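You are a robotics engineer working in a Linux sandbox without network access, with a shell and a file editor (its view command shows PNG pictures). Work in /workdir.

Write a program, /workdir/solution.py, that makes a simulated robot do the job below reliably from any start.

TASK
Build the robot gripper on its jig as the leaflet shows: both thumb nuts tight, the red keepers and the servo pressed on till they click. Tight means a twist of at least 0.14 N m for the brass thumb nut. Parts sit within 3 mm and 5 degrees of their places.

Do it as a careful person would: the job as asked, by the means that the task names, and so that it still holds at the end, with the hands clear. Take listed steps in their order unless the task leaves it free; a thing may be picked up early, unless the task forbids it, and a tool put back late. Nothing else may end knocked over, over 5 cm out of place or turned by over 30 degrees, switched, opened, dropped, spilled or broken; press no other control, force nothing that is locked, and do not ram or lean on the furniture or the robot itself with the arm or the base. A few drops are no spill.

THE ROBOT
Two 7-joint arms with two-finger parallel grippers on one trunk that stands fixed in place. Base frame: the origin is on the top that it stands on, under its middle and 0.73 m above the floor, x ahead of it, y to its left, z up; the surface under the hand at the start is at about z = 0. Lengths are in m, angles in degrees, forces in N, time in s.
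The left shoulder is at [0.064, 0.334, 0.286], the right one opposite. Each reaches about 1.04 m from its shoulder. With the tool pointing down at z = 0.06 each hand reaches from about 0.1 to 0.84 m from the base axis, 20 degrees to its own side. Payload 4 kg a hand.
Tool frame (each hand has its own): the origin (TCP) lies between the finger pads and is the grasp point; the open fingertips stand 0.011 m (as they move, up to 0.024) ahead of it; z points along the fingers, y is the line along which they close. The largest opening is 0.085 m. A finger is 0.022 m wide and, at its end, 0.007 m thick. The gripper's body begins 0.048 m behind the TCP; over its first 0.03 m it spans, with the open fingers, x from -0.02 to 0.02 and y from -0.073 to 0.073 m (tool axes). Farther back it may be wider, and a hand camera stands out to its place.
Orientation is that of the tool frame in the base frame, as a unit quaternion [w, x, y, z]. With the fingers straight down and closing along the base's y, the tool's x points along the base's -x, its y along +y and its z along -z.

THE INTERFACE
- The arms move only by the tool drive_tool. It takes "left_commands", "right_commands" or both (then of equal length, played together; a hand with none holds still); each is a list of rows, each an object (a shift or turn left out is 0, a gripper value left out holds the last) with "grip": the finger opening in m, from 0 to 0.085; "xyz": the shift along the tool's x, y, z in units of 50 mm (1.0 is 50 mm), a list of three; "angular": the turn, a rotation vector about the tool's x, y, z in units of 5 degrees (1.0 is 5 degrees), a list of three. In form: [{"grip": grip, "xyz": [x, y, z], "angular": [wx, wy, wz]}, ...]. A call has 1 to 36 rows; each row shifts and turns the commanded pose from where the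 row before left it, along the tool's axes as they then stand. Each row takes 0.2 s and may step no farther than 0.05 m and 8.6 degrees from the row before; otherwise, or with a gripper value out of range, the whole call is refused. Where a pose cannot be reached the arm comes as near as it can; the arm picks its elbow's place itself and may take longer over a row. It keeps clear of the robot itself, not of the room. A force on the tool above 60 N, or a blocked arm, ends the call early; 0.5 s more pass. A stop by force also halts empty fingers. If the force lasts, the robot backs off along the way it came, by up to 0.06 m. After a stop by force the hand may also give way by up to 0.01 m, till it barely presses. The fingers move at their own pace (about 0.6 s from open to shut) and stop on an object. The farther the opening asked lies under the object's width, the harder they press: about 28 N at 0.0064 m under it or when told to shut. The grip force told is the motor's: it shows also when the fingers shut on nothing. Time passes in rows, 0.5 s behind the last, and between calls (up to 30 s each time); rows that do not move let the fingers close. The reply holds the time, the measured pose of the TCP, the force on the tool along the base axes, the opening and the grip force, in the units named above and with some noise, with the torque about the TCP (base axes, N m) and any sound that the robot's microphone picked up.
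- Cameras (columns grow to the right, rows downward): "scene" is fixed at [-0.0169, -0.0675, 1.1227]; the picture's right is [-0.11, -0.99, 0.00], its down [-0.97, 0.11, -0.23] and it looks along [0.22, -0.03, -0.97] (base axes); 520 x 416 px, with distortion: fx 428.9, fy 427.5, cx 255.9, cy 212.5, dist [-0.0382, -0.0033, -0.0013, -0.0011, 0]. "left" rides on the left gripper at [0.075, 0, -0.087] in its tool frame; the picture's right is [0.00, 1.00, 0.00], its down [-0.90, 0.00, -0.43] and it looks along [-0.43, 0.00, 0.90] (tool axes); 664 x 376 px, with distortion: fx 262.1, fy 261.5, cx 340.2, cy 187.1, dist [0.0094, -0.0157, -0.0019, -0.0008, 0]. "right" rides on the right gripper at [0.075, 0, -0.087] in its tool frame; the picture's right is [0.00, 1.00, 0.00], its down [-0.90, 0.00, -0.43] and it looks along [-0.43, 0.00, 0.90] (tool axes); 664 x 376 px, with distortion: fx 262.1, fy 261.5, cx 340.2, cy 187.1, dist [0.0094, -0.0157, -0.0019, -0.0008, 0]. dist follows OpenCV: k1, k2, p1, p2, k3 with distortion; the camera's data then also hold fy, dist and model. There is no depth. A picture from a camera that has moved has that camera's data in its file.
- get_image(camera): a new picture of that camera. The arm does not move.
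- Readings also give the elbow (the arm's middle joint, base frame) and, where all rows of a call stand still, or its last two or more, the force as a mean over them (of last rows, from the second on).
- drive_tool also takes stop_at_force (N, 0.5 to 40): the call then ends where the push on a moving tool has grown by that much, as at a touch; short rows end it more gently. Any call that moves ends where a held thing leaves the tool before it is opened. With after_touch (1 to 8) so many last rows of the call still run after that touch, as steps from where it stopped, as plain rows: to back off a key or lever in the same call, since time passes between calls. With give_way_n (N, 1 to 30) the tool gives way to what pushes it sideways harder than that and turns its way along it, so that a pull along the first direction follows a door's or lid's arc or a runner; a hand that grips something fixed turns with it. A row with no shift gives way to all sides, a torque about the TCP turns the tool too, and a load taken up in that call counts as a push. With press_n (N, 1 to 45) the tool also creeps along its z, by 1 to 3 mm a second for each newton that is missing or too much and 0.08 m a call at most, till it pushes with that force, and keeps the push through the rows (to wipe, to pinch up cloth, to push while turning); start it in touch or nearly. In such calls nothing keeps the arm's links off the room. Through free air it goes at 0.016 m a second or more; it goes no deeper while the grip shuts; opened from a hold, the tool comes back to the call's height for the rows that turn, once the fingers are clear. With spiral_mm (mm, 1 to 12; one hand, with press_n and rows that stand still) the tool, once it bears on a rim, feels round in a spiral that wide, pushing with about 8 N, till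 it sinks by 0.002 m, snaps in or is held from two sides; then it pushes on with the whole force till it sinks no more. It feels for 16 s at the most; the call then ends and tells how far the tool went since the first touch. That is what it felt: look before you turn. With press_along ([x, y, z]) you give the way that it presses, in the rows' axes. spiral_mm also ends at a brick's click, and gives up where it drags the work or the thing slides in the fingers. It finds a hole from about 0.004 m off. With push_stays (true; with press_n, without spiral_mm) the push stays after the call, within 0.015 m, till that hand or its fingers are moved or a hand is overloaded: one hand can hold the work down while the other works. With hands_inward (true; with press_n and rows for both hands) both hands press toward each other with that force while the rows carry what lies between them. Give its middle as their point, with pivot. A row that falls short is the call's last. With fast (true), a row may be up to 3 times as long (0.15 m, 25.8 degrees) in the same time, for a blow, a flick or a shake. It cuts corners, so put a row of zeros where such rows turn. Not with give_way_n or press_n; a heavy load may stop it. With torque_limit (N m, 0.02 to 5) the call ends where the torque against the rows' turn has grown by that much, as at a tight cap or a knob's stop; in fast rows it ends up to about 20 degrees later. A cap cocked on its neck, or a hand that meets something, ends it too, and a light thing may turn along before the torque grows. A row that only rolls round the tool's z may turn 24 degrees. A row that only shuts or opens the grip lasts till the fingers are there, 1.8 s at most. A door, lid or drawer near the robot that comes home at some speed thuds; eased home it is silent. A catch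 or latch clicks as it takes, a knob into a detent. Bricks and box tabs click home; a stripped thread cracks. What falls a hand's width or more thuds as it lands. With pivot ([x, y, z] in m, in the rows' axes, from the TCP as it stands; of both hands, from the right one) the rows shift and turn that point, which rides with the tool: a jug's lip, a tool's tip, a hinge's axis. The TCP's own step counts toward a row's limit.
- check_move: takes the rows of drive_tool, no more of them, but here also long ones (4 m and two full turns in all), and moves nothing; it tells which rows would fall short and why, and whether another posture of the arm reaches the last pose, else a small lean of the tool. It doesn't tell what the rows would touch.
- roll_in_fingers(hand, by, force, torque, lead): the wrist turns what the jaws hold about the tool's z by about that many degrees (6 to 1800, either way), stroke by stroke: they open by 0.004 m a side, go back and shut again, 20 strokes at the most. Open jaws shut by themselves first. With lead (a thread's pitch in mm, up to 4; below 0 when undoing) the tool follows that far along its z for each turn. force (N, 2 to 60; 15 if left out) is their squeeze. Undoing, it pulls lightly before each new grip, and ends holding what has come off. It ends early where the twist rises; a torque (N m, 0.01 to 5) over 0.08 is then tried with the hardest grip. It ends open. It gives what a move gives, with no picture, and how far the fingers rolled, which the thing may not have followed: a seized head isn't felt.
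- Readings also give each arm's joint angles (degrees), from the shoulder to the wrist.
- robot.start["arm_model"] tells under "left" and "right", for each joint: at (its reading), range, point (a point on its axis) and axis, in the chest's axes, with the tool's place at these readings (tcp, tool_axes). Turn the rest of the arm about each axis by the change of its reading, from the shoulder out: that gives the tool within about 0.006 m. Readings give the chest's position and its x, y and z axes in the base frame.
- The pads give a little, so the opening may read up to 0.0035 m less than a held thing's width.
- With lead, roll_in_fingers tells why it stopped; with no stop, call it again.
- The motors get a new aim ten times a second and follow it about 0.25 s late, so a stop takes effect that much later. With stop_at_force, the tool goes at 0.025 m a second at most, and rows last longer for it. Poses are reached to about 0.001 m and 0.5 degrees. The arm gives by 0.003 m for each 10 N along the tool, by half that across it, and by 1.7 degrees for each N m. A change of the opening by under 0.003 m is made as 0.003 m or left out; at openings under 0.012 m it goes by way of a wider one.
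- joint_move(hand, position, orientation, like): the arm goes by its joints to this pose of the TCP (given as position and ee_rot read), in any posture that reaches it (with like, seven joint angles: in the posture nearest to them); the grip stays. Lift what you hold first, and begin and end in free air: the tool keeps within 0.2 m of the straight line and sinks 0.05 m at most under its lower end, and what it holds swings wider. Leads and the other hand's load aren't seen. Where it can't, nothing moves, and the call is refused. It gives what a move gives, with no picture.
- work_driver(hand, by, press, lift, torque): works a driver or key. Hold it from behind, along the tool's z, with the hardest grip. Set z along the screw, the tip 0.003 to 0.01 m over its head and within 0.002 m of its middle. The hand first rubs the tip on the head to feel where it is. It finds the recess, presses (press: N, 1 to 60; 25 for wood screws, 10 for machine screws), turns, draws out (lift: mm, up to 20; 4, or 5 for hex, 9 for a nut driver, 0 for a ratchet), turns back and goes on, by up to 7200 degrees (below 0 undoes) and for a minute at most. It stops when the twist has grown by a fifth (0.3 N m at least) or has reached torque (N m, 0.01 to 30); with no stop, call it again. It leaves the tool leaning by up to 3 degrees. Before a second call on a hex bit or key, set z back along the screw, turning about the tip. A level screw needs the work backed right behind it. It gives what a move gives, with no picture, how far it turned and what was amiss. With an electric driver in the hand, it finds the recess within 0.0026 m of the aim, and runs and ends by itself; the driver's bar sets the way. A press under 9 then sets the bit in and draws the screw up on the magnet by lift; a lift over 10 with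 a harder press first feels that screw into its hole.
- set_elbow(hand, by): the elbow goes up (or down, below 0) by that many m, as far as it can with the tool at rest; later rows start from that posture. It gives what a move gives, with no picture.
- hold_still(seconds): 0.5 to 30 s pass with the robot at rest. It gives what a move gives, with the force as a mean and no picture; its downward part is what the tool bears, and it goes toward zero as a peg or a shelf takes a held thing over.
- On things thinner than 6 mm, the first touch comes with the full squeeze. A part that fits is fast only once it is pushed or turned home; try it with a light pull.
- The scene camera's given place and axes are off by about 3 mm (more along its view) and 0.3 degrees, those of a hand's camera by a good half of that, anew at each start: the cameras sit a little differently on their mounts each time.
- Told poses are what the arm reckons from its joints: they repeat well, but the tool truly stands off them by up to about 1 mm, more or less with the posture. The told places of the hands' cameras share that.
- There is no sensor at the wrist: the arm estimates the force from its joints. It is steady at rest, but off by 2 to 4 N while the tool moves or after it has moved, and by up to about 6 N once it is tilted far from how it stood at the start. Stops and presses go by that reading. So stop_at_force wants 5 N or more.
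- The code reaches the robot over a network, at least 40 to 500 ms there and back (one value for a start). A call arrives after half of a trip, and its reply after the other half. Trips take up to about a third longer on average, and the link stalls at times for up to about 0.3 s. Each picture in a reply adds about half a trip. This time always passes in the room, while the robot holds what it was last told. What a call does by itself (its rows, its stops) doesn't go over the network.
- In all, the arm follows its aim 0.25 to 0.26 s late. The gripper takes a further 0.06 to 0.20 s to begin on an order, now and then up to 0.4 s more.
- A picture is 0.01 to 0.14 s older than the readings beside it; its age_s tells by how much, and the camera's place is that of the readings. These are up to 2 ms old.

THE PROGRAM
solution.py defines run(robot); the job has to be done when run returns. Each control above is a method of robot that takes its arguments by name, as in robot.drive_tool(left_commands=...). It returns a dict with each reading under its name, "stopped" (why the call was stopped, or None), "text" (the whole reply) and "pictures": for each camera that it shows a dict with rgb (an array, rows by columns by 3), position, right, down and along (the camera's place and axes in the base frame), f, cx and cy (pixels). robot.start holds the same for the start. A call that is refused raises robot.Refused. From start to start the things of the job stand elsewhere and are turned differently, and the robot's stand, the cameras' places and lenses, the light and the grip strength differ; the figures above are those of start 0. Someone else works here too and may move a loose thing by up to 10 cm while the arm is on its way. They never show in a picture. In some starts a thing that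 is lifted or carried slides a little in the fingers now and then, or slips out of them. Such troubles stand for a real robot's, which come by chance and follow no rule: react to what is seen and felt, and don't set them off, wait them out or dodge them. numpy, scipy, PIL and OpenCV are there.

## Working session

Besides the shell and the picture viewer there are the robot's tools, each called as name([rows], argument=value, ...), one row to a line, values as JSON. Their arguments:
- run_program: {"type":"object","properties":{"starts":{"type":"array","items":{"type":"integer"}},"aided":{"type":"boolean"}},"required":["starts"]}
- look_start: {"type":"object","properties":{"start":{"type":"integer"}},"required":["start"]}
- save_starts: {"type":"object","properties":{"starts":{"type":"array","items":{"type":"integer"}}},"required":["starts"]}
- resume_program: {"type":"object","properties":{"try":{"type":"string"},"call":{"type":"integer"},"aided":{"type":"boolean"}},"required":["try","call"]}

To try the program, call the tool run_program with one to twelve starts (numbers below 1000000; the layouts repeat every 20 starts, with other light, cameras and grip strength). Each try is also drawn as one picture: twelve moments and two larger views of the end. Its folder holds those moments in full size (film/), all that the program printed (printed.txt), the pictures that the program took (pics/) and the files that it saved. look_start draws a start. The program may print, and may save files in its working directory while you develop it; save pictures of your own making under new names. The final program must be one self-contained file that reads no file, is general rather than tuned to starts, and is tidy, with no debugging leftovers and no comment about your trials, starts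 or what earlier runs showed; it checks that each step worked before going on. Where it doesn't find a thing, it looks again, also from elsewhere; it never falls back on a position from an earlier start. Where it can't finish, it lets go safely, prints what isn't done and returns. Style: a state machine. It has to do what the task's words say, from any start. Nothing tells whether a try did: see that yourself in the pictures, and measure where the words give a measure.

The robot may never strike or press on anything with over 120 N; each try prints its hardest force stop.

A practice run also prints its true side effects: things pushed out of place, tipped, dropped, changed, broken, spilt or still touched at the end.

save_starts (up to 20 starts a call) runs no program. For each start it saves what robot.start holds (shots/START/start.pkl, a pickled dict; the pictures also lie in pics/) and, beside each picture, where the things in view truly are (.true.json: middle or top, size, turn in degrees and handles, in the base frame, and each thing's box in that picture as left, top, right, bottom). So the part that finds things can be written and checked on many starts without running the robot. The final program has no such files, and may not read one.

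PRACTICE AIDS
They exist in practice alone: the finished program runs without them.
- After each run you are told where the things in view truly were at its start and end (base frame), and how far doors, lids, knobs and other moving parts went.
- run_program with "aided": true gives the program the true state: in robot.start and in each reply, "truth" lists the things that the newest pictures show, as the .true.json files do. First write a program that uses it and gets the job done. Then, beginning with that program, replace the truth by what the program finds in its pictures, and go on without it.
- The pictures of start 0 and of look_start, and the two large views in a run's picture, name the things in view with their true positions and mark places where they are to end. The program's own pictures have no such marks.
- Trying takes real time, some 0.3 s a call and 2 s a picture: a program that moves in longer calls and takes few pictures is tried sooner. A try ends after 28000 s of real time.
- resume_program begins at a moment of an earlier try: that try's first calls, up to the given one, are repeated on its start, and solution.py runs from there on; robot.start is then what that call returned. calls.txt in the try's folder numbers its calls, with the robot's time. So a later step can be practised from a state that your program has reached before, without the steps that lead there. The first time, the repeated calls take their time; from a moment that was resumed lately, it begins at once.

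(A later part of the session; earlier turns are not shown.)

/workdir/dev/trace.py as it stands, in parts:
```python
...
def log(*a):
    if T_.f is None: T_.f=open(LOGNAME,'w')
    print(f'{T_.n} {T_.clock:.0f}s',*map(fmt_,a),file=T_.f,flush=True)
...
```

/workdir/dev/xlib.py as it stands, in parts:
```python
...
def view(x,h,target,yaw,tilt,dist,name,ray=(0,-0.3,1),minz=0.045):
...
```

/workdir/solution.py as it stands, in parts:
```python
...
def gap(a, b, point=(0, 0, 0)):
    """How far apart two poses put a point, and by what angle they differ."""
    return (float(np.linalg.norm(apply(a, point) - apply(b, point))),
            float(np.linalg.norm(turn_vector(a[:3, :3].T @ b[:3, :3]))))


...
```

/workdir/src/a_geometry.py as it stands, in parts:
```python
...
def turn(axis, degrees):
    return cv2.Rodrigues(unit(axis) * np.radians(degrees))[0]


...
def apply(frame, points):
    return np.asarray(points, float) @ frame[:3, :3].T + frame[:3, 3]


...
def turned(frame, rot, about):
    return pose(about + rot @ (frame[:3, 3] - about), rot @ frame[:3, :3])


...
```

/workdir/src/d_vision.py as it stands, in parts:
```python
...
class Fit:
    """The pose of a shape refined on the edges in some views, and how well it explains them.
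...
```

```bash
cd /workdir; cat src/h_planner.py src/i_machine.py
```

```text
# ---------------------------------------------------------------- planning

RELEASE_GAP = 2.5
APPROACH_GAPS = ((6.0, 0.0), (3.5, 1.0), (2.2, 4.0))


class Hold:
    """A way to have a part between the jaws: the tool's pose in the part's frame, fingertips at the grip."""

    def __init__(self, kind, point, y, z, cost):
        self.kind, self.cost, self.tips = kind, cost, pose(point, np.column_stack([np.cross(y, z), y, z]))

    def contact(self):
        """The width between the pads, its middle, and the depth from which both pads touch."""
        shape = self.kind.shape
        x, y, z = apply(inverse(self.tips), np.vstack([shape.face_points, shape.points])).T
        between = (np.abs(x) < 11) & (z < 4) & (z > -34)
        y, z = y[between], z[between]
        return np.ptp(y), (y.max() + y.min()) / 2, max(z[y > y.max() - 0.5].min(), z[y < y.min() + 0.5].min())

    @property
    def width(self):
        return self.contact[0]

    def tool(self, depth=0.0):
        return self.tips @ pose((0, self.contact[1], depth - fingertip(min(self.width, WIDEST))))

    def room(self, frame, play, cloud):
        """How deep the fingers can go round the part at this pose, with this play on each side."""
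        if self.width + 2 * play > WIDEST:
            return -np.inf
        boxes = gripper_boxes(self.width + 2 * play, self.width + 1)
        return min(headroom(frame @ self.tool(), padded(boxes, 1.3), cloud),
                   headroom(shifted(frame @ self.tool(), 500 * Z), boxes, apply(frame, self.kind.shape.cloud) + 500 * Z))


def square_holds(kind):
    """Holds from above with the pads flat on the part, fit for mounting it."""
    for point, line, cost in kind.grips:
        for y, pitch in itertools.product((line, -line), (0,) if kind.round else (0, -10, 10, -20, 20)):
            if cost < 5:
                yield Hold(kind, point, y, turn(y, pitch) @ -Z, cost + abs(pitch) / 4)


def any_holds(kind, up):
    """Holds of all sorts on a part that lies with `up` upward, good enough for moving it."""
    for point, line, cost in kind.grips:
        for y in (line, -line):
            slope, x = 90 - angle(y, up), unit(np.cross(y, up))
            rises = {slope if abs(slope - rise) < 6 else rise for rise in (slope, 0, -12, 12)} if abs(slope) < 55 else ()
            for rise, pitch, aside in itertools.product(rises, range(-60, 61, 10), (0, -6, 6)):
                closing = turn(x, rise - slope) @ y
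                z = turn(closing, pitch) @ turn(x, rise) @ -up
                yield Hold(kind, point + aside * np.cross(closing, z), closing, z,
                           cost + abs(pitch) / 15 + abs(slope - rise) / 5 + abs(aside) / 8)


class Plan:
    """Which arm takes a part how, and the pose that the part is to get."""

    def __init__(self, arm, part, hold, depth, play, target, mounting, cost):
        self.arm, self.part, self.target, self.mounting, self.cost = arm, part, target, mounting, cost
        self.hold, self.width, self.opening = hold.tool(depth), hold.width, hold.width + 2 * play

    @property
    def pick(self):
        return self.part.pose @ self.hold


class Planner:
    """Finds holds, free places and paths that keep the hand clear of everything."""

    def __init__(self, place, arms):
        self.place, self.arms, self.failures = place, arms, []

    def effort(self, arm, tool):
        """The cost of bringing an arm to a pose; it grows where that has gone wrong before."""
        cost = arm.strain(tool)
        if np.isfinite(cost):
            cost += gap(arm.tool, tool)[0] / 400 + abs(arm.roll(tool) - arm.roll(arm.tool)) / 150
            cost += sum(penalty for other, failed, penalty in self.failures
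                        if other is arm and max(np.divide(gap(tool, failed), (12, 14))) < 1)
        return cost

    @staticmethod
    def bite(hold, frame, cloud, most, least):
        """The best depth and play for taking a part, with their cost; None if the fingers find no room."""
        for play, cost in APPROACH_GAPS:
            depth = min(most, hold.room(frame, play, cloud))
            if depth >= hold.contact[2] + least:
                yield cost + 1.2 * max(0, hold.contact[2] + 7 - depth), depth, play
                if depth >= most:
                    break

    def seat_room(self, part, hold, seat, cloud):
        turns = part.kind.likenesses[:12:2] if part.kind.round else [np.eye(4)]
        play = 4.5 if part.kind.round else RELEASE_GAP
        return min(hold.room(seat @ spin, play, cloud) for spin in turns)

    def mounting(self, part, but=()):
        """A plan that takes a part straight to its seat, or None."""
        place, kind = self.place, part.kind
        seat = place.jig.pose @ part.seat
        here, there = place.cloud([part, *but], part.centre), place.cloud([part, *but], seat[:3, 3])
        options, best = [], None
        for hold, arm in itertools.product(square_holds(kind), self.arms):
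            pick = part.pose @ hold.tool()
            cost = hold.cost + self.effort(arm, pick) if pick[2, 2] < -0.75 else np.inf
            targets = [seat @ likeness for likeness in kind.likenesses if likeness[2, 2] > 0 and cost < np.inf]
            options += [(cost + arm.strain(target @ hold.tool()) * 2
                         + abs(arm.roll(target @ hold.tool()) - (60 if kind.round else arm.roll(pick))) / 150,
                         hold, arm, target) for target in targets]
        for cost, hold, arm, target in sorted(options, key=lambda option: option[0])[:200]:
            if cost >= (best.cost if best else 14):
                break
            most = min(8, hold.tips[2, 3] - 1.2, self.seat_room(part, hold, target, there))
            for extra, depth, play in self.bite(hold, part.pose, here, most, 4.5):
                if cost + extra < (best.cost if best else 14):
                    best = Plan(arm, part, hold, depth, play, target, True, cost + extra)
        return best

    def moving(self, part):
        """A plan that lays a part down on a free spot, upright if that can be done, or None."""
        here, options, best = self.place.cloud([part], part.centre), [], None
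        for hold in any_holds(part.kind, part.pose[2, :3]):
            pick = part.pose @ hold.tips @ pose((0, 0, -20))
            options += [(hold.cost + self.effort(arm, pick), hold, arm) for arm in self.arms]
        for cost, hold, arm in sorted(options, key=lambda option: option[0]):
            if cost >= (best.cost if best else 70):
                break
            for extra, depth, play in self.bite(hold, part.pose, here, 4, 3):
                for less in (0, 1.5, 3):
                    more, lay = self.laying(part.kind, hold.tool(depth - less), hold.width)
                    total = cost + extra + more + 1.2 * less
                    if total < (best.cost if best else 70) and depth - less >= hold.contact[2] + 3:
                        best = Plan(arm, part, hold, depth - less, play, lay, False, total)
        if best:
            best.target = self.free_spot(best.arm, part, best.hold, best.width, best.target)
        return best if best and best.target is not None else None

    @staticmethod
    def laying(kind, hold, width):
        """The cost and the pose, over the origin, at which a part so held is best let go on the table."""
        hand = apply(hold, box_corners(padded(gripper_boxes(min(width + 2 * RELEASE_GAP, WIDEST), width), 1)))
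        best = (np.inf, None)
        for up in (Z, -Z, Y, -Y):
            level = pose(rot=lying(up)) @ pose(-kind.shape.centre)
            pointing = (level @ hold)[:3, 2]
            for lean in np.arange(0, min(angle(pointing, -Z), kind.lean / (1 + abs(up[1]))) + 1e-3, 3):
                frame = pose(rot=turn(np.cross(pointing, -Z), lean)) @ level
                lowest = (kind.shape.corners @ frame[2, :3]).min()
                fall = max(0.3, lowest - (hand @ frame[2, :3]).min())
                cost = kind.tilt(level) / 5 + lean / 8 + fall
                if fall <= 2.5 and cost < best[0]:
                    best = (cost, shifted(frame, (fall - lowest - frame[2, 3]) * Z))
        return best

    def free_spot(self, arm, part, hold, width, lay):
        """Where on the bare table to lay a part so that it is easy to take from there to its seat."""
        place, plan = self.place, self.place.plan
        cloud, free = place.cloud([part]), plan.bare.copy()
        free[plan.cells(cloud)] = False
        clearance = ndimage.distance_transform_edt(free) * plan.CELL
        free[:] = True
        free[plan.cells(cloud[cloud[:, 2] > 70])] = False
        elbow_room = ndimage.distance_transform_edt(free) * plan.CELL
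        spots = thinned(plan.spots, 12)
        seat = apply(place.jig.pose @ part.seat, part.shape.centre)
        handy = [np.abs(np.linalg.norm((spots - other.shoulder)[:, :2], axis=1) - 470) < 175 for other in self.arms
                 if abs(np.linalg.norm((seat - other.shoulder)[:2]) - 480) < 190]
        spots = spots[np.any(handy, axis=0) & (elbow_room[plan.cells(spots)] > 100)]
        footprint, options = thinned(apply(lay, part.shape.cloud) * [1, 1, 0], 6), []
        for yaw in range(0, 360, 15):
            frame = flat_pose(0, 0, 0, yaw) @ lay
            room = clearance[plan.cells(spots[:, None] + footprint @ turn(Z, yaw).T)].min(1)
            costs = (np.linalg.norm(spots - part.centre, axis=1) / 150 + np.linalg.norm(spots - seat, axis=1) / 400
                     + gap(frame, part.pose)[1] / 90 + np.maximum(30 - room, 0) / 6)
            options += [(costs[i], shifted(frame, spots[i])) for i in np.argsort(costs + 99 * (room < 16))[:40]
                        if room[i] >= 16]
        boxes = padded(gripper_boxes(min(width + 16, WIDEST), width), 4)
        for _, target in sorted(options, key=lambda option: option[0] + arm.strain(option[1] @ hold)):
            tool = target @ hold
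            if arm.strain(tool) < 2 and headroom(shifted(tool, 500 * Z), boxes, cloud + 500 * Z) > 0:
                return target
        return None

    def lookouts(self, plan, height):
        """Two poses, each with an opening of the jaws, from which to see a part; the last is over its grip."""
        cloud, hover = self.place.cloud(near=plan.part.centre), plan.pick @ pose((0, 0, -height))

        def clear(tool, opening):
            return headroom(tool, padded(gripper_boxes(opening), 6), cloud) > 8 and plan.arm.strain(tool) < 4

        opening = WIDEST if clear(hover, WIDEST) else plan.opening
        asides = sorted((hover @ pose((0, y, -20)) for y in (-65, 65)), key=lambda tool: gap(tool, plan.arm.tool)[0])
        asides += [hover @ pose((-60, 0, -30)), hover @ pose((0, 0, -60))]
        return [(tool, opening) for tool in asides if clear(tool, opening)][:1] + [(hover, opening)]

    def route(self, arm, goal, opening, load=None):
        """The lowest clear path to a pose, for the hand and the part in it; None if there is none."""
        start, cloud = arm.tool, self.place.cloud([load])
        boxes = gripper_boxes(max(opening, arm.opening), min(opening, arm.opening))
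        if load:
            corners = apply(inverse(start) @ load.pose, load.shape.corners)
            boxes = np.vstack([boxes, [[corners.min(0), corners.max(0)]]])
        cloud, poses = np.vstack([thinned(cloud[cloud[:, 2] < 14], 9), cloud[cloud[:, 2] >= 14]]), arm.arc(start, goal, 16)
        for height in (0, 45, 55, 65, 80, 95, 115, 140, 180, 230, 280, 330):
            def raised(tool):
                return shifted(tool, max(0, height - tool[2, 3]) * Z)

            if all(headroom(shifted(raised(tool), -4 * Z), padded(boxes, min(1 + 2 * min(i, len(poses) - 1 - i), 9)),
                            cloud) > 0 for i, tool in enumerate(poses)):
                path = [raised(tool) for tool in arm.arc(start, goal, 47)]
                return path[int(start[2, 3] >= height):] + [goal] * int(goal[2, 3] < height)
        return None


# ---------------------------------------------------------------- the job, as a state machine

class Assembler:
    """Each state is a method that does one thing, checks it and returns the next state."""
    HOVER = 60
    MOST_ATTEMPTS = 12
    MOST_SURVEYS = 8

    def __init__(self, robot):
        readings = dict(robot.start)
        self.robot, self.arms = robot, [Arm(robot, side, readings) for side in ("left", "right")]
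        self.place = Workplace([arm.shoulder for arm in self.arms])
        self.planner = Planner(self.place, self.arms)
        self.arm, self.plan, self.load = self.arms[0], None, None
        self.surveys, self.attempts = 0, collections.Counter()

    def run(self):
        state = self.survey
        while state:
            log('STATE', state.__name__)  # DEV
            try:
                state = state()
            except (Interrupted, self.robot.Refused) as trouble:
                print(f"Trouble in state '{state.__name__}': {trouble}")
                state = self.recover if state != self.finish else None

    def travel(self, arm, goal, opening=None):
        """Brings a hand to a pose, with the other arm out of the way."""
        other = self.arms[arm is self.arms[0]]
        if self.place.jig.pose is not None and gap(other.tool, other.parking())[0] > 30:
            self.go(other, other.parking())
        self.go(arm, goal, opening)

    def go(self, arm, goal, opening=None):
        self.arm, load = arm, self.load if self.load and arm is self.plan.arm else None
        if load:
            load.pose = arm.tool @ inverse(self.plan.hold)
        path = self.planner.route(arm, goal, arm.opening if opening is None else opening, load)
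        if path is None or not arm.can_follow(path):
            raise Interrupted("there is no clear way")
        arm.move(*path, opening=opening)

    def survey(self):
        """Sweeps both hand cameras over the table, along another line each time."""
        ahead, aside = ((340, 0), (280, 90), (380, -70))[self.surveys % 3]
        self.surveys += 1
        views = []
        for arm in self.arms:
            for yaw, y in ((90, -80), (90, 170), (90, 420), (-90, 670), (-90, 420), (-90, 170)):
                rot = tool_down(arm.sign * yaw)
                self.travel(arm, pose((ahead, arm.sign * (y + aside), 320) - rot @ CAMERA_PLACE, rot), WIDEST)
                views.append(arm.look())
            if arm is self.arms[0]:
                self.go(arm, arm.parking())
        if self.place.jig.pose is None and not self.place.find_bench(views):
            return self.survey if self.surveys < 3 else self.finish
        self.place.refresh(views)
        self.place.find_parts(views)
        return self.survey if self.place.missing() and self.surveys == 1 else self.choose

    def choose(self):
        """Takes the next step of the leaflet."""
        checkpoint(self)  # DEV
        part = next((part for part in self.place.parts if not part.fixed), None)
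        if part is None:
            return self.finish
        if part.pose is None:
            return self.survey if self.surveys < self.MOST_SURVEYS else self.finish
        if not part.mounted:
            self.plan = self.plan_for(part)
            if self.plan is None:
                return self.survey if self.surveys < self.MOST_SURVEYS else self.finish
            part = self.plan.part
        self.attempts[part] += 1
        if self.attempts[part] > self.MOST_ATTEMPTS:
            return self.finish
        return self.approach if not part.mounted else self.tighten if part.kind.round else self.press

    def plan_for(self, part):
        """A plan to mount a part, or else to move it, or what is in its way, to a free spot."""
        planner, seated = self.planner, Body(part.shape, self.place.jig.pose @ part.seat)
        for other in self.place.neighbours(seated, 24, part):
            plan = planner.moving(other)
            if plan:
                return plan
        plan = None if self.place.neighbours(seated, 3, part) else planner.mounting(part)
        crowd = self.place.neighbours(seated, 70, part) + self.place.neighbours(part, 70, part)
        if plan is None:
            culprits = (other for other in crowd if planner.mounting(part, [other]))
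            plan = next(filter(None, map(planner.moving, itertools.chain(culprits, [part], crowd))), None)
        return plan

    def approach(self):
        """Looks at the part from two places close by, and plans again on what that shows."""
        plan, place = self.plan, self.place
        arm, part, views = plan.arm, plan.part, []
        log_plan(plan)  # DEV
        for tool, opening in self.planner.lookouts(plan, self.HOVER):
            self.travel(arm, tool, opening)
            views.append(arm.look())
        place.refit(part, views)
        place.refresh(views, [part])
        place.find_parts(views)
        log_part(part)  # DEV
        if part.pose is None:
            return self.search
        self.plan = self.plan_for(next(other for other in place.parts if not other.fixed))
        if self.plan is None or self.plan.part is not part:
            return self.choose
        distance, twist = gap(arm.tool, self.plan.pick @ pose((0, 0, -self.HOVER)))
        return self.grasp if (distance < 45 and twist < 35) or self.attempts[part] % 3 == 0 else self.choose

    def search(self):
        """Looks round from higher up for a part that is not where it was."""
        arm, views = self.arm, []
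        for ahead, aside in ((-70, -50), (-70, 50), (60, 0)):
            position = apply(arm.tool, (ahead, aside, 0)) if not views else apply(start, (ahead, aside, 0))
            start = arm.tool if not views else start
            tool = arm.with_roll(np.append(position[:2], 200), -Z, np.clip(arm.roll(start), -150, 150))
            if np.isfinite(arm.strain(tool)) and self.planner.route(arm, tool, WIDEST):
                self.travel(arm, tool, WIDEST)
                views.append(arm.look())
        if views:
            self.place.refresh(views)
            self.place.find_parts(views)
        return self.survey if self.place.missing() and self.surveys < self.MOST_SURVEYS else self.choose

    def grasp(self):
        """Lowers the open jaws round the part and shuts them."""
        plan = self.plan
        arm, pick = plan.arm, plan.pick
        log_plan(plan)  # DEV
        hover = pick @ pose((0, 0, -self.HOVER))
        if max(gap(arm.tool, hover)) > 10:
            self.travel(arm, hover)
        arm.move(hover, pick @ pose((0, 0, -16)), step=23, opening=plan.opening)
        if arm.feel(pick, 8) < 2:
            arm.grip(0)
            log('closed', arm.opening, plan.width, gap(arm.tool, pick))  # DEV
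            if -6 < arm.opening - plan.width < 3:
                self.load, plan.hold = plan.part, inverse(plan.part.pose) @ arm.tool
                return self.carry
        self.planner.failures.append((arm, pick, 4))
        arm.move(hover, step=23, opening=plan.opening)
        return self.choose

    def carry(self):
        """Brings the part over its seat or its free spot."""
        plan = self.plan
        height = plan.part.kind.entry + 10 if plan.mounting else 25
        plan.arm.move(shifted(plan.arm.tool, 14 * Z), step=8)
        self.travel(plan.arm, shifted(plan.target @ plan.hold, height * Z))
        return self.align if plan.mounting else self.lay_down

    def see_load(self):
        """Takes a picture and finds in it how the part lies between the jaws."""
        plan = self.plan
        arm, part = plan.arm, plan.part
        view, expected = arm.look(), arm.tool @ inverse(plan.hold)
        fit = held_fit(part.kind, expected, view)
        log_held(plan, fit, expected)  # DEV
        if arm.opening < 3 or fit.score < 0.2:
            raise Interrupted(f"the {part.kind.name} is not in the hand as it should be")
        part.pose, plan.hold = fit.pose, inverse(fit.pose) @ arm.tool
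        return view

    def lay_down(self):
        """Sets the part on the table and lets it go."""
        plan = self.plan
        arm, part = plan.arm, plan.part
        self.place.refresh([self.see_load()], [part])
        lay = self.planner.laying(part.kind, plan.hold, plan.width)[1]
        target = None if lay is None else self.planner.free_spot(arm, part, plan.hold, plan.width, lay)
        goal = (plan.target if target is None else target) @ plan.hold
        if max(gap(arm.tool, shifted(goal, 25 * Z))) > 8:
            self.travel(arm, shifted(goal, 25 * Z))
        arm.move(shifted(goal, 8 * Z), step=20)
        arm.feel(goal, 6, 3)
        self.let_go(min(plan.width + 16, WIDEST))
        return self.choose

    def let_go(self, opening):
        plan = self.plan
        plan.part.pose, self.load = plan.part.kind.righted(plan.arm.tool @ inverse(plan.hold)), None
        plan.arm.grip(opening)
        plan.arm.move(plan.arm.tool @ pose((0, 0, -12)), plan.arm.tool @ pose((0, 0, -45)))

    def align(self):
        """Lines the part up over its pins, by one picture that shows both."""
        plan, place = self.plan, self.place
        arm, part, assembly = plan.arm, plan.part, place.assembly()
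        seat = inverse(place.jig.pose) @ plan.target
        for _ in range(4):
            view = self.see_load()
            fit = Fit(assembly, place.jig.pose, [view], place.loose(), (2, 2, 1, 0.1, 0.1, 0.5), most=2500)
            goal = fit.pose @ seat @ plan.hold
            hover = shifted(goal, (part.kind.entry + 10) * Z)
            log('jig', fit.edges, fit.pose[:3, 3] - place.jig.pose[:3, 3], turn_vector(fit.pose[:3, :3] @ place.jig.pose[:3, :3].T), 'corr', hover[:3, 3] - arm.tool[:3, 3], gap(hover, arm.tool)[1])  # DEV
            if max(gap(arm.tool, hover)) < 3:
                plan.target = fit.pose @ seat
                arm.settle(shifted(goal, (part.kind.entry + 2) * Z))
                return self.insert
            arm.move(hover, step=20)
        raise Interrupted(f"the {part.kind.name} does not come to rest over its seat")

    def insert(self):
        """Lowers the part over its pins till it bears on its seat."""
        plan = self.plan
        arm, part, goal = plan.arm, plan.part, plan.target @ plan.hold
        log('before', arm.tool[:3, 3] - goal[:3, 3], gap(arm.tool, goal)[1], arm.read('force'))  # DEV
        short = arm.feel(shifted(goal, -3 * Z), 8, 4) - 3
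        log('short', short, arm.tool[:3, 3] - goal[:3, 3], gap(arm.tool, goal)[1], arm.read('force'))  # DEV
        if part.kind.round:
            arm.drive([{"angular": [0, 0, 1.6]}] * 10, press_n=4)
        self.let_go(plan.width + 2 * RELEASE_GAP)
        return self.inspect

    def inspect(self):
        """Checks in a picture that the part sits on its seat."""
        plan, place = self.plan, self.place
        arm, part = plan.arm, plan.part
        arm.grip(WIDEST)
        view = arm.look()
        part.pose = place.jig.pose @ part.seat
        seat = Fit(place.assembly(), place.jig.pose, [view], place.loose(), (2, 2, 1, 0.1, 0.1, 0.5), most=2500).pose @ part.seat
        fit = Fit(part.shape, seat, [view], place.screens(part.centre, [part]), (0.3, 0.3, 5, 3, 3, 0.5), reaches=(12, 8, 5, 3, 2, 1.5))
        log('inspect', part.kind.name, fit.score, fit.pose[:3, 3] - seat[:3, 3], turn_vector(fit.pose[:3, :3] @ seat[:3, :3].T))  # DEV
        log_part(part)  # DEV
        part.mounted, part.fixed = True, part.kind.fixing == "set"
        return self.choose

    def press(self):
        """Pushes the part home with the shut fingertips, till it clicks."""
        plan = self.plan
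        arm, part = plan.arm, plan.part
        top = apply(part.pose, (0, 0, part.shape.high[2]))
        tool = pose(top + fingertip(0) * Z, tool_down(bearing(-arm.tool[:3, 0])))
        arm.move(shifted(tool, 14 * Z), step=20, opening=0)
        short = arm.feel(shifted(tool, -3 * Z), 6, 4) - 3
        reply = arm.drive([{}] * 10, press_n=32)
        log('pressed', short, arm.tool[:3, 3] - tool[:3, 3], reply['text'][-300:])  # DEV
        arm.move(shifted(tool, 30 * Z), step=20)
        part.fixed = True
        return self.choose

    def tighten(self):
        """Runs the nut down its stud till it is tight."""
        arm, part = self.plan.arm, self.plan.part
        goal = self.plan.target @ self.plan.hold
        arm.move(shifted(goal, 25 * Z), step=20, opening=32)
        arm.feel(shifted(goal, 9 * Z), 6)
        for _ in range(4):
            reply = arm.call("roll_in_fingers", hand=arm.side, by=1800, torque=0.2, lead=1.0)
            log('rolled', arm.tool[:3, 3] - goal[:3, 3], {k: v for k, v in reply.items() if k[:4] not in ('left', 'righ', 'text', 'trut', 'ches')})  # DEV
            if reply["stopped"]:
                break
        arm.move(shifted(arm.tool, 30 * Z), step=20)
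        arm.look()
        log_part(part)  # DEV
        part.fixed = True
        return self.choose

    def recover(self):
        return self.finish

    def finish(self):
        """Takes both hands clear and tells what is not done."""
        for arm in self.arms:
            self.go(arm, arm.parking())
        undone = [part.kind.name for part in self.place.parts if not part.fixed]
        print("Not done: " + ", ".join(undone) if undone else "The gripper is built.")


def run(robot):
    Assembler(robot).run()
```

```bash
cd /workdir; for f in trace.py build.py ed.py env.py det.py plan_test.py both.sh v.py; do echo "## $f"; cat dev/$f; done
```

```text
## trace.py
import pickle, time, traceback
np.set_printoptions(suppress=True,precision=2,linewidth=200)
RESUME=None; LOGNAME='log.txt'; SAVE=True
class T_: n=0; clock=0; f=None; truth={}; t0=time.process_time()
TRUE={'palm plate':'white palm plate','blue-dot finger':'blue-dot gripper finger','yellow-dot finger':'yellow-dot gripper finger','wrist stub':'aluminium wrist stub','red keeper':'red pin keeper','cover plate':'white cover plate','thumb nut':'brass thumb nut','servo':'black servo'}
def fmt_(x):
    if isinstance(x,(float,np.floating)): return f'{x:.2f}'
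    if isinstance(x,tuple): return '('+' '.join(map(fmt_,x))+')'
    return str(x)
def log(*a):
    if T_.f is None: T_.f=open(LOGNAME,'w')
    print(f'{T_.n} {T_.clock:.0f}s',*map(fmt_,a),file=T_.f,flush=True)
def true_of(part):
    L=[t for t in T_.truth if t['name']==TRUE.get(part.kind.name,part.kind.name)]
    if not L or part.pose is None: return [(t['centre'],t['tilt']) for t in L]
    t=min(L,key=lambda t:np.linalg.norm(1000*np.array(t['centre'])-part.centre)); return 'true-est',np.round(1000*np.array(t['centre'])-part.centre,1),'tilt',t['tilt']
def log_part(p): log('part',p.kind.name,None if p.pose is None else (np.round(p.centre,1),'tilt',p.kind.tilt(p.pose)),'score',getattr(getattr(p,'fit',None),'score',None),true_of(p))
def log_plan(p): log('plan',p.part.kind.name,p.arm.side,'mount' if p.mounting else 'move','cost',p.cost,'w',p.width,p.opening,'hold',np.round(apply(p.hold,(0,0,fingertip(p.width))),1),p.hold[:3,2],'at',np.round(p.pick[:3,3]),'roll',round(p.arm.roll(p.pick)),'to',np.round((p.target@p.hold)[:3,3]),round(p.arm.roll(p.target@p.hold)))
def log_held(plan,fit,exp):
    R=plan.arm.tool[:3,:3]; c=fit.shape.centre
    log('held',fit.score,'d',R.T@(apply(fit.pose,c)-apply(exp,c)),'rot',R.T@turn_vector(fit.pose[:3,:3]@exp[:3,:3].T),'open',plan.arm.opening)
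def checkpoint(m):
    P=m.place
    if SAVE: pickle.dump(dict(parts=[(p.pose,p.mounted,p.fixed) for p in P.parts],jig=P.jig.pose,leaflet=P.leaflet.pose,wall=P.wall.pose,plan=P.plan.__dict__,err=[a.camera_error for a in m.arms],start={k:v for k,v in m.arms[0].readings.items() if k!='pictures'}),open(f'ck{T_.n}.pkl','wb'))
def restore(m,d):
    P=m.place
    for p,q in zip(P.parts,d['parts']): p.pose,p.mounted,p.fixed=q
    P.jig.pose=P.trays.pose=d['jig']; P.leaflet.pose=d['leaflet']; P.wall.pose=d['wall']; P.plan=TablePlan.__new__(TablePlan); P.plan.__dict__=d['plan']; m.surveys=1
    for a,e in zip(m.arms,d['err']): a.camera_error=e
class Rec_:
    def __init__(s,r):
        s.r=r; s.start=dict(r.start); s.Refused=r.Refused; s.f=open('calls.pkl','wb') if SAVE else None; s.put('start',{},r.start)
    def put(s,name,k,r):
        if not s.f: return
        if isinstance(r,dict): r={**r,'pictures':{c:{a:b for a,b in p.items() if a!='rgb'} for c,p in (r.get('pictures') or {}).items()}}
        pickle.dump((name,k,r),s.f); s.f.flush()
    def __getattr__(s,name):
        def call(**k):
            T_.n+=1
            try: r=getattr(s.r,name)(**k)
            except s.Refused as e: s.put(name,k,str(e)); log('REFUSED',name,str(e)); raise
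            s.put(name,k,r); T_.clock=r.get('clock',T_.clock)
            if name=='get_image': T_.truth=r.get('truth') or []
            ex={a:b for a,b in r.items() if a[:5] not in('left_','chest') and a[:6]!='right_' and a not in('text','truth','pictures','clock','every row is in reach') and b is not None}
            if ex and name!='get_image': log('  !',name,str(ex)[:400])
            return r
        return call
def run(robot):
    r=Rec_(robot)
    try:
        if RESUME:
            d=pickle.load(open(RESUME,'rb')); r.start={**d['start'],**r.start}; m=Assembler(r); restore(m,d); T_.n=int(RESUME.split('ck')[-1][:-4])
            sv=m.survey
            def survey(): m.survey=sv; return m.choose
            m.survey=survey
        else: m=Assembler(r)
        T_.m=m; m.run()
    except Exception: log(traceback.format_exc()); raise
    finally: log('END cpu',time.process_time()-T_.t0)
## build.py
import glob,sys,re
def source(): return ''.join(open(f).read() for f in sorted(glob.glob('/workdir/src/*.py')))
if __name__=='__main__':
    s=source(); a=sys.argv[1:]
    if a==['final']: s=''.join(l for l in s.splitlines(True) if not l.rstrip().endswith('# DEV'))
    else:
        s+='\n'+open('/workdir/dev/trace.py').read()
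        for f in a: s+='\n'+(f if '=' in f else open(f).read())+'\n'
    open('/workdir/solution.py','w').write(s)
## ed.py
def ed(f,*pairs):
    p='/workdir/src/'+f if '/' not in f else f; s=open(p).read()
    for a,b in zip(pairs[::2],pairs[1::2]):
        assert s.count(a)==1,(f,s.count(a),a[:70])
        s=s.replace(a,b)
    open(p,'w').write(s)
## env.py
import os
os.environ['OPENBLAS_NUM_THREADS']='1'
import sys; sys.path.insert(0,'/workdir/dev')
import build,time,json
_s=build.source(); open('/tmp/sol_src.py','w').write(_s)
exec(compile(_s,'/tmp/sol_src.py','exec'))
from v import load,mont,save,glob,pickle
np.set_printoptions(suppress=True,precision=2,linewidth=160)
def log(*a): print(*a)
class FakeHand:
    def __init__(s,side='left'): s.camera_error=np.eye(4); s.side=side
def mkview(f,hands):
    d=load(f); side=d.get('side')
    if side is None:
        side=min(('left','right'),key=lambda h:np.linalg.norm(np.array(d['last'][h+'_position'])-d['position']))
        w,x,y,z=d['last'][side+'_ee_rot']; d['tool']=pose(1000*np.array(d['last'][side+'_position']),Rotation.from_quat([x,y,z,w]).as_matrix())
    h=hands.setdefault(side,FakeHand(side)); h.tool=d['tool']; h.opening=1000*d['last'][side+'_opening']
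    v=View(d,h); v.name=os.path.basename(f)[:-4]; v.truth=d.get('truth'); v.d=d
    return v
def overlay(view,items,z=2,size=None,gam=.8,others=(),centre=None):
    "items: (shape,pose)"
    os_=[Outline(s,T,view,others,1500) for s,T in items]
    px=np.vstack([o.pixels for o in os_]) if os_ else np.zeros((0,2))
    if size is None: c=view.size/2; size=view.size*z
    else: c=(px.min(0)+px.max(0))/2 if len(px) else view.size/2
    if centre is not None: c=centre
    if z is None: z=min(6,.85*min(np.array(size)/(np.ptp(px,axis=0)+4))) if len(px) else 1
    M=np.array([[z,0,-z*c[0]+size[0]/2],[0,z,-z*c[1]+size[1]/2]])
    a=cv2.warpAffine(view.rgb,M,(int(size[0]),int(size[1])),flags=cv2.INTER_CUBIC); a=(255*(np.clip(a,0,255)/255)**gam).astype('uint8')
    for p in px@M[:,:2].T+M[:,2]:
        x,y=np.round(p-.5).astype(int)
        if x>=0 and y>=0: a[y:y+(2 if z>1.2 else 1),x:x+(2 if z>1.2 else 1)]=(255,0,255)
    cv2.putText(a,getattr(view,'name',''),(3,12),0,.45,(255,255,0),1)
    return a
## det.py
from env import *
import sys
t=time.time(); STEPS=leaflet_steps(); KINDS=list({k.name:k for k,_ in STEPS}.values()); JIG=Shape(jig_solids(),1,2.); LEAF=Shape(leaflet_solids(),6,10.); print('models',time.time()-t)
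NAMES={'palm plate':'white palm plate','blue-dot finger':'blue-dot gripper finger','yellow-dot finger':'yellow-dot gripper finger','orange link':'orange link','blue gear arm':'blue gear arm','yellow gear arm':'yellow gear arm','wrist stub':'aluminium wrist stub','red keeper':'red pin keeper','cover plate':'white cover plate','thumb nut':'brass thumb nut','servo':'black servo'}
def views_of(st):
    h={}; vs=[mkview(f,h) for f in sorted(glob.glob(f'/workdir/runs/00[69]_start{st}/*.pkl'))]
    tr={}
    for v in vs:
        for t in v.truth: tr[(t['name'],tuple(np.round(t['centre'],2)))]=t
    return vs,h,list(tr.values())
def setup(st):
    vs,h,tr=views_of(st); t=time.time(); plan=TablePlan(vs)
    b=plan.locate([rectangle(-144,144,-77,77)]+[rectangle(x-140,x+140,-83,173) for x in(-320,320)]); s1=plan.last
    l=plan.locate([rectangle(0,193,-210,210)]); s2=plan.last
    jig=Body(JIG,shifted(b,8*Z)); jig.pose=Fit(JIG,jig.pose,best_views(JIG,jig.pose,vs),slack=(9,9,.001,.001,.001,3)).pose
    n=calibrate(jig,vs)
    L=[t for t in tr if t['name']=='leaflet'][0]
    print(st,'bench',round(s1,2),jig.pose[:3,3],round(bearing(jig.pose[:3,0]),2),n,'leaf',round(s2,2),None if l is None else (apply(l,(96,0,0))[:2]-1000*np.array(L['centre'][:2]),round(bearing(l[:3,0])),L['yaw']+90),[np.round(np.append(x.camera_error[:3,3],turn_vector(x.camera_error[:3,:3])),1).tolist() for x in h.values()],round(time.time()-t,1))
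    return vs,tr,jig,l,plan
if __name__=='__main__':
    for st in range(20): setup(st)
SH=[np.array([62.4,334.8,286.]),np.array([62.4,-334.8,286.])]
def world(st,W=None,views=True):
    W=W or Workplace(SH); d=pickle.load(open(f'/workdir/view/world{st}.pkl','rb'))
    for p,q in zip(W.parts,d['poses']): p.pose=q; p.mounted=False
    W.jig.pose=W.trays.pose=d['jig']; W.leaflet.pose=d['leaflet']; W.wall.pose=d['wall']; W.plan=TablePlan.__new__(TablePlan); W.plan.__dict__=d['plan']
    if not views: return W
    vs,h,tr=views_of(st)
    for k in h: h[k].camera_error=d['err'][k]
    return W,vs,tr
K={k.name:k for k in KINDS}
## plan_test.py
from det import *
from types import SimpleNamespace as NS
exec(open('/workdir/dev/trace.py').read()); T_.f=sys.stdout; SAVE=False
W=Workplace(SH)
for st in map(int,sys.argv[1:]):
    start=pickle.load(open(f'/workdir/shots/{st}/start.pkl','rb')); m=Assembler.__new__(Assembler); rd=dict(start)
    m.arms=[Arm(NS(start=start),s,rd) for s in('left','right')]; m.place=world(st,W,False); m.planner=Planner(W,m.arms); t=time.time(); o=f'{st}:'
    for p in W.parts:
        for i in range(8):
            pl=m.plan_for(p)
            if pl is None: o+=f' [NO PLAN {p.kind.name} {np.round(p.centre)} t{p.kind.tilt(p.pose):.0f}]'; p.pose=W.jig.pose@p.seat; p.mounted=True; break
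            if not pl.mounting: o+=f' (mv {pl.part.kind.name[:8]} t{pl.part.kind.tilt(pl.part.pose):.0f}>{pl.part.kind.tilt(pl.target):.0f} c{pl.cost:.0f})'
            else: o+=f' {pl.arm.side[0]}{pl.cost:.0f}'
            q=pl.part; q.pose=q.kind.righted(pl.target); tool=pl.target@pl.hold; rd[pl.arm.side+'_position']=tool[:3,3]/1000; rd[pl.arm.side+'_ee_rot']=np.roll(Rotation.from_matrix(tool[:3,:3]).as_quat(),1)
            if pl.mounting: p.mounted=True; break
            if q.kind.tilt(q.pose)<40: q.pose=turned(q.pose,turn_between(q.pose[:3,2],Z),q.centre); q.pose=shifted(q.pose,-q.cloud[:,2].min()*Z)
    print(o,f'{time.time()-t:.0f}s',flush=True)
## both.sh
timeout 560 python3 $1 0 1 2 3 4 5 6 7 8 9 > /tmp/o0 2>&1 & timeout 560 python3 $1 10 11 12 13 14 15 16 17 18 19 > /tmp/o1 2>&1; wait; cat /tmp/o0 /tmp/o1 | grep -v ^models
## v.py
import pickle,sys,cv2,numpy as np,glob,os
def load(f): return pickle.load(open(f,'rb'))
def mont(ims,cols):
    ims=list(ims)
    h=max(i.shape[0] for i in ims); w=max(i.shape[1] for i in ims)
    ims=[cv2.copyMakeBorder(np.ascontiguousarray(i),0,h-i.shape[0],0,w-i.shape[1],0) for i in ims]
    while len(ims)%cols: ims.append(ims[0]*0)
    return np.vstack([np.hstack(ims[i:i+cols]) for i in range(0,len(ims),cols)])
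def save(n,rgb): cv2.imwrite(f'/workdir/view/{n}.png',rgb[:,:,::-1])
def proj(d,P):
    R=np.array([d['right'],d['down'],d['along']]); Q=(np.asarray(P,float)-d['position'])@R.T
    x=Q[...,0]/Q[...,2]; y=Q[...,1]/Q[...,2]; k1,k2,p1,p2,k3=d['dist']; r=x*x+y*y; g=1+k1*r+k2*r*r
    return np.stack([d['f']*(x*g+2*p1*x*y+p2*(r+2*x*x))+d['cx'],d['fy']*(y*g+p1*(r+2*y*y)+2*p2*x*y)+d['cy']],-1)
def crop(d,P,w,h,z,gam=1.0):
    u,v=proj(d,P)
    M=np.array([[z,0,-z*u+w*z/2],[0,z,-z*v+h*z/2]])
    a=cv2.warpAffine(d['rgb'],M,(int(w*z),int(h*z)),flags=cv2.INTER_CUBIC)[::-1,::-1]
    return (255*(a/255.)**gam).astype('uint8')
def ortho(d,T,xr,yr,s,grid=10,gam=0.8):
    "picture on plane z=0 of frame T (mm), x right, y up"
    u,v=np.meshgrid(np.arange(xr[0],xr[1],1/s),np.arange(yr[1],yr[0],-1/s))
    P=np.stack([u,v,0*u],-1)@T[:3,:3].T+T[:3,3]
    q=proj(d,P/1000).astype('float32'); a=cv2.remap(d['rgb'],q[...,0],q[...,1],cv2.INTER_CUBIC)
    a=(255*(a/255.)**gam).astype('uint8')
    for i in range(int(np.ceil(xr[0]/grid))*grid,xr[1],grid):
        c=int((i-xr[0])*s); a[::5,c]=(255,0,255); cv2.putText(a,str(i),(c-8,12),0,.38,(255,255,0),1)
    for j in range(int(np.ceil((yr[0]+1)/grid))*grid,yr[1],grid):
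        r=int((yr[1]-j)*s); a[r,::5]=(255,0,255); cv2.putText(a,str(j),(0,r+4),0,.38,(255,255,0),1)
    return a
def fp(x,y,z,yaw):
    c,s=np.cos(np.radians(yaw)),np.sin(np.radians(yaw)); return np.array([[c,-s,0,x],[s,c,0,y],[0,0,1,z],[0,0,0,1.]])
```

```bash
cd /workdir; cat >> src/e_search.py <<'EOF'


def held_fit(kind, expected, view):
    """How a part lies between the jaws: about as expected, unless the picture clearly shows that it has slid."""
    tool = view.tool

    def fit(start, slack, reaches):
        return Fit(kind.shape, start, [view], (), slack, tool[:3, :3], reaches, 900)

    near = fit(expected, (2, 2, 1, 2, 2, 3), (7, 5, 3, 2, 1.5, 1.5))
    starts = [turned(expected, turn(tool[:3, 1], swing), apply(tool, (0, 0, 18))) for swing in (0, -12, 12)]
    far = max((fit(start, (6, 3, 5, 6, 15, 6), (14, 10, 7, 5, 3, 2, 1.5)) for start in starts),
              key=lambda found: found.score)
    log('  near', near.score, 'far', far.score, gap(near.pose, far.pose, kind.shape.centre))  # DEV
    return far if far.score > near.score + 0.05 else near
EOF
sh dev/both.sh dev/plan_test.py; python3 dev/build.py
```

```text
0: (mv yellow g t0>0 c2) (mv thumb nu t0>0 c1) r3 (mv thumb nu t0>0 c1) r4 l3 r2 (mv orange l t74>90 c28) (mv orange l t90>18 c13) r1 r5 l5 l2 r2 (mv red keep t0>0 c2) r1 r2 l0 l1 (mv servo t7>0 c4) r2 14s
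1: (mv blue-dot t3>0 c2) (mv palm pla t17>0 c4) l4 (mv thumb nu t0>0 c1) l2 (mv wrist st t0>0 c1) l2 l6 l4 l4 r12 r2 r11 (mv red keep t83>27 c13) r2 r1 r1 l1 r2 12s
2: r3 l7 (mv thumb nu t0>0 c2) l3 r7 (mv orange l t90>18 c14) l2 l4 r5 l4 r2 r3 l2 r1 l1 l1 12s
3: (mv cover pl t0>0 c2) (mv thumb nu t25>0 c1) (mv blue-dot t0>0 c1) r3 (mv wrist st t0>0 c2) l1 (mv yellow-d t4>3 c4) l1 l4 r2 l4 r4 l3 r3 r7 r1 r1 l1 l4 6s
4: (mv servo t6>0 c2) r5 l11 (mv thumb nu t0>0 c1) (mv yellow-d t0>0 c6) l0 r2 r1 l3 r4 l1 (mv red keep t40>3 c10) r1 (mv red keep t0>0 c8) l1 r1 l1 r1 r2 12s
5: (mv servo t7>0 c2) (mv blue-dot t0>0 c1) r4 l0 l3 (mv orange l t0>0 c4) r1 (mv orange l t80>27 c16) l1 l4 r4 (mv cover pl t7>0 c2) l2 r7 r2 r2 l1 (mv thumb nu t2>0 c5) l0 r1 15s
6: (mv wrist st t5>0 c3) (mv yellow g t19>0 c3) r4 (mv thumb nu t0>0 c1) r4 l1 l3 r6 r4 l4 r1 (mv red keep t0>0 c1) l0 (mv red keep t0>0 c1) l0 l7 r1 l1 l2 9s
7: (mv wrist st t3>0 c2) (mv thumb nu t0>0 c1) r5 l2 l2 (mv orange l t10>0 c7) l1 (mv orange l t90>18 c14) l1 l4 r4 r1 r2 r2 l3 l0 r1 r2 16s
8: (mv wrist st t0>0 c1) r3 l2 (mv thumb nu t0>0 c1) l3 l1 (mv orange l t16>0 c7) l1 l4 r4 r2 r3 r2 l2 r0 l1 l5 13s
9: (mv yellow g t0>0 c2) (mv thumb nu t19>0 c1) l12 l1 l2 (mv orange l t7>3 c8) l1 l1 r4 r3 r8 l1 l1 l3 r1 l1 (mv servo t90>0 c9) r1 11s
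10: (mv wrist st t6>0 c3) (mv servo t7>0 c1) (mv cover pl t5>3 c2) (mv palm pla t0>0 c3) r3 l10 (mv yellow-d t87>90 c26) (mv yellow-d t90>9 c18) r2 (mv orange l t10>0 c9) l2 (mv orange l t72>27 c18) l1 r3 r10 r1 l2 l2 r2 l5 r2 r2 27s
11: (mv yellow g t0>0 c3) (mv servo t7>0 c1) l2 l2 l2 l2 l3 l4 l4 r7 l3 r3 l2 r1 r2 r2 3s
12: (mv yellow g t0>0 c2) (mv blue-dot t0>0 c1) r4 l0 (mv thumb nu t0>0 c1) l8 r2 l5 l4 l4 l2 l4 r3 l3 r1 r1 r2 5s
13: (mv cover pl t0>0 c1) l6 (mv wrist st t33>9 c10) l2 l2 (mv orange l t0>0 c8) l1 l3 l4 (mv cover pl t0>0 c1) (mv cover pl t0>0 c0) (mv cover pl t0>0 c0) (mv cover pl t0>0 c0) (mv cover pl t0>0 c0) (mv cover pl t0>0 c0) (mv cover pl t0>0 c0) (mv cover pl t0>0 c0) r6 l2 (mv red keep t0>0 c1) l0 l2 l1 l1 l2 29s
14: (mv thumb nu t8>0 c1) l3 l7 (mv servo t6>0 c1) l3 r7 r2 l4 l4 r1 r3 r2 r3 l0 r2 l1 4s
15: (mv yellow-d t0>0 c2) l5 l2 r0 (mv orange l t10>0 c7) l1 (mv orange l t0>0 c1) l1 l4 r4 l5 r1 r4 l7 r1 r1 (mv servo t7>0 c5) l1 10s
16: (mv cover pl t0>0 c1) l2 l1 l2 (mv orange l t9>0 c2) l1 l10 l3 r5 l4 (mv red keep t0>0 c2) r1 r2 r0 r1 l1 (mv servo t98>0 c9) l1 7s
17: (mv cover pl t0>0 c2) l2 l3 l3 (mv orange l t0>0 c10) l1 (mv orange l t74>90 c29) (mv orange l t90>18 c14) l1 l4 r10 l2 r2 (mv red keep t0>0 c2) r1 l2 r1 l1 l10 20s
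18: r3 l3 l4 (mv orange l t14>0 c6) l1 l2 l4 r5 (mv wrist st t33>6 c9) r1 r2 r2 l1 r1 r4 l2 16s
19: (mv cover pl t6>3 c3) (mv yellow g t0>0 c1) l6 l2 l2 (mv orange l t47>3 c10) l1 r6 l4 r4 l3 l1 (mv red keep t21>0 c2) r1 r1 l4 r2 l3 10s
```

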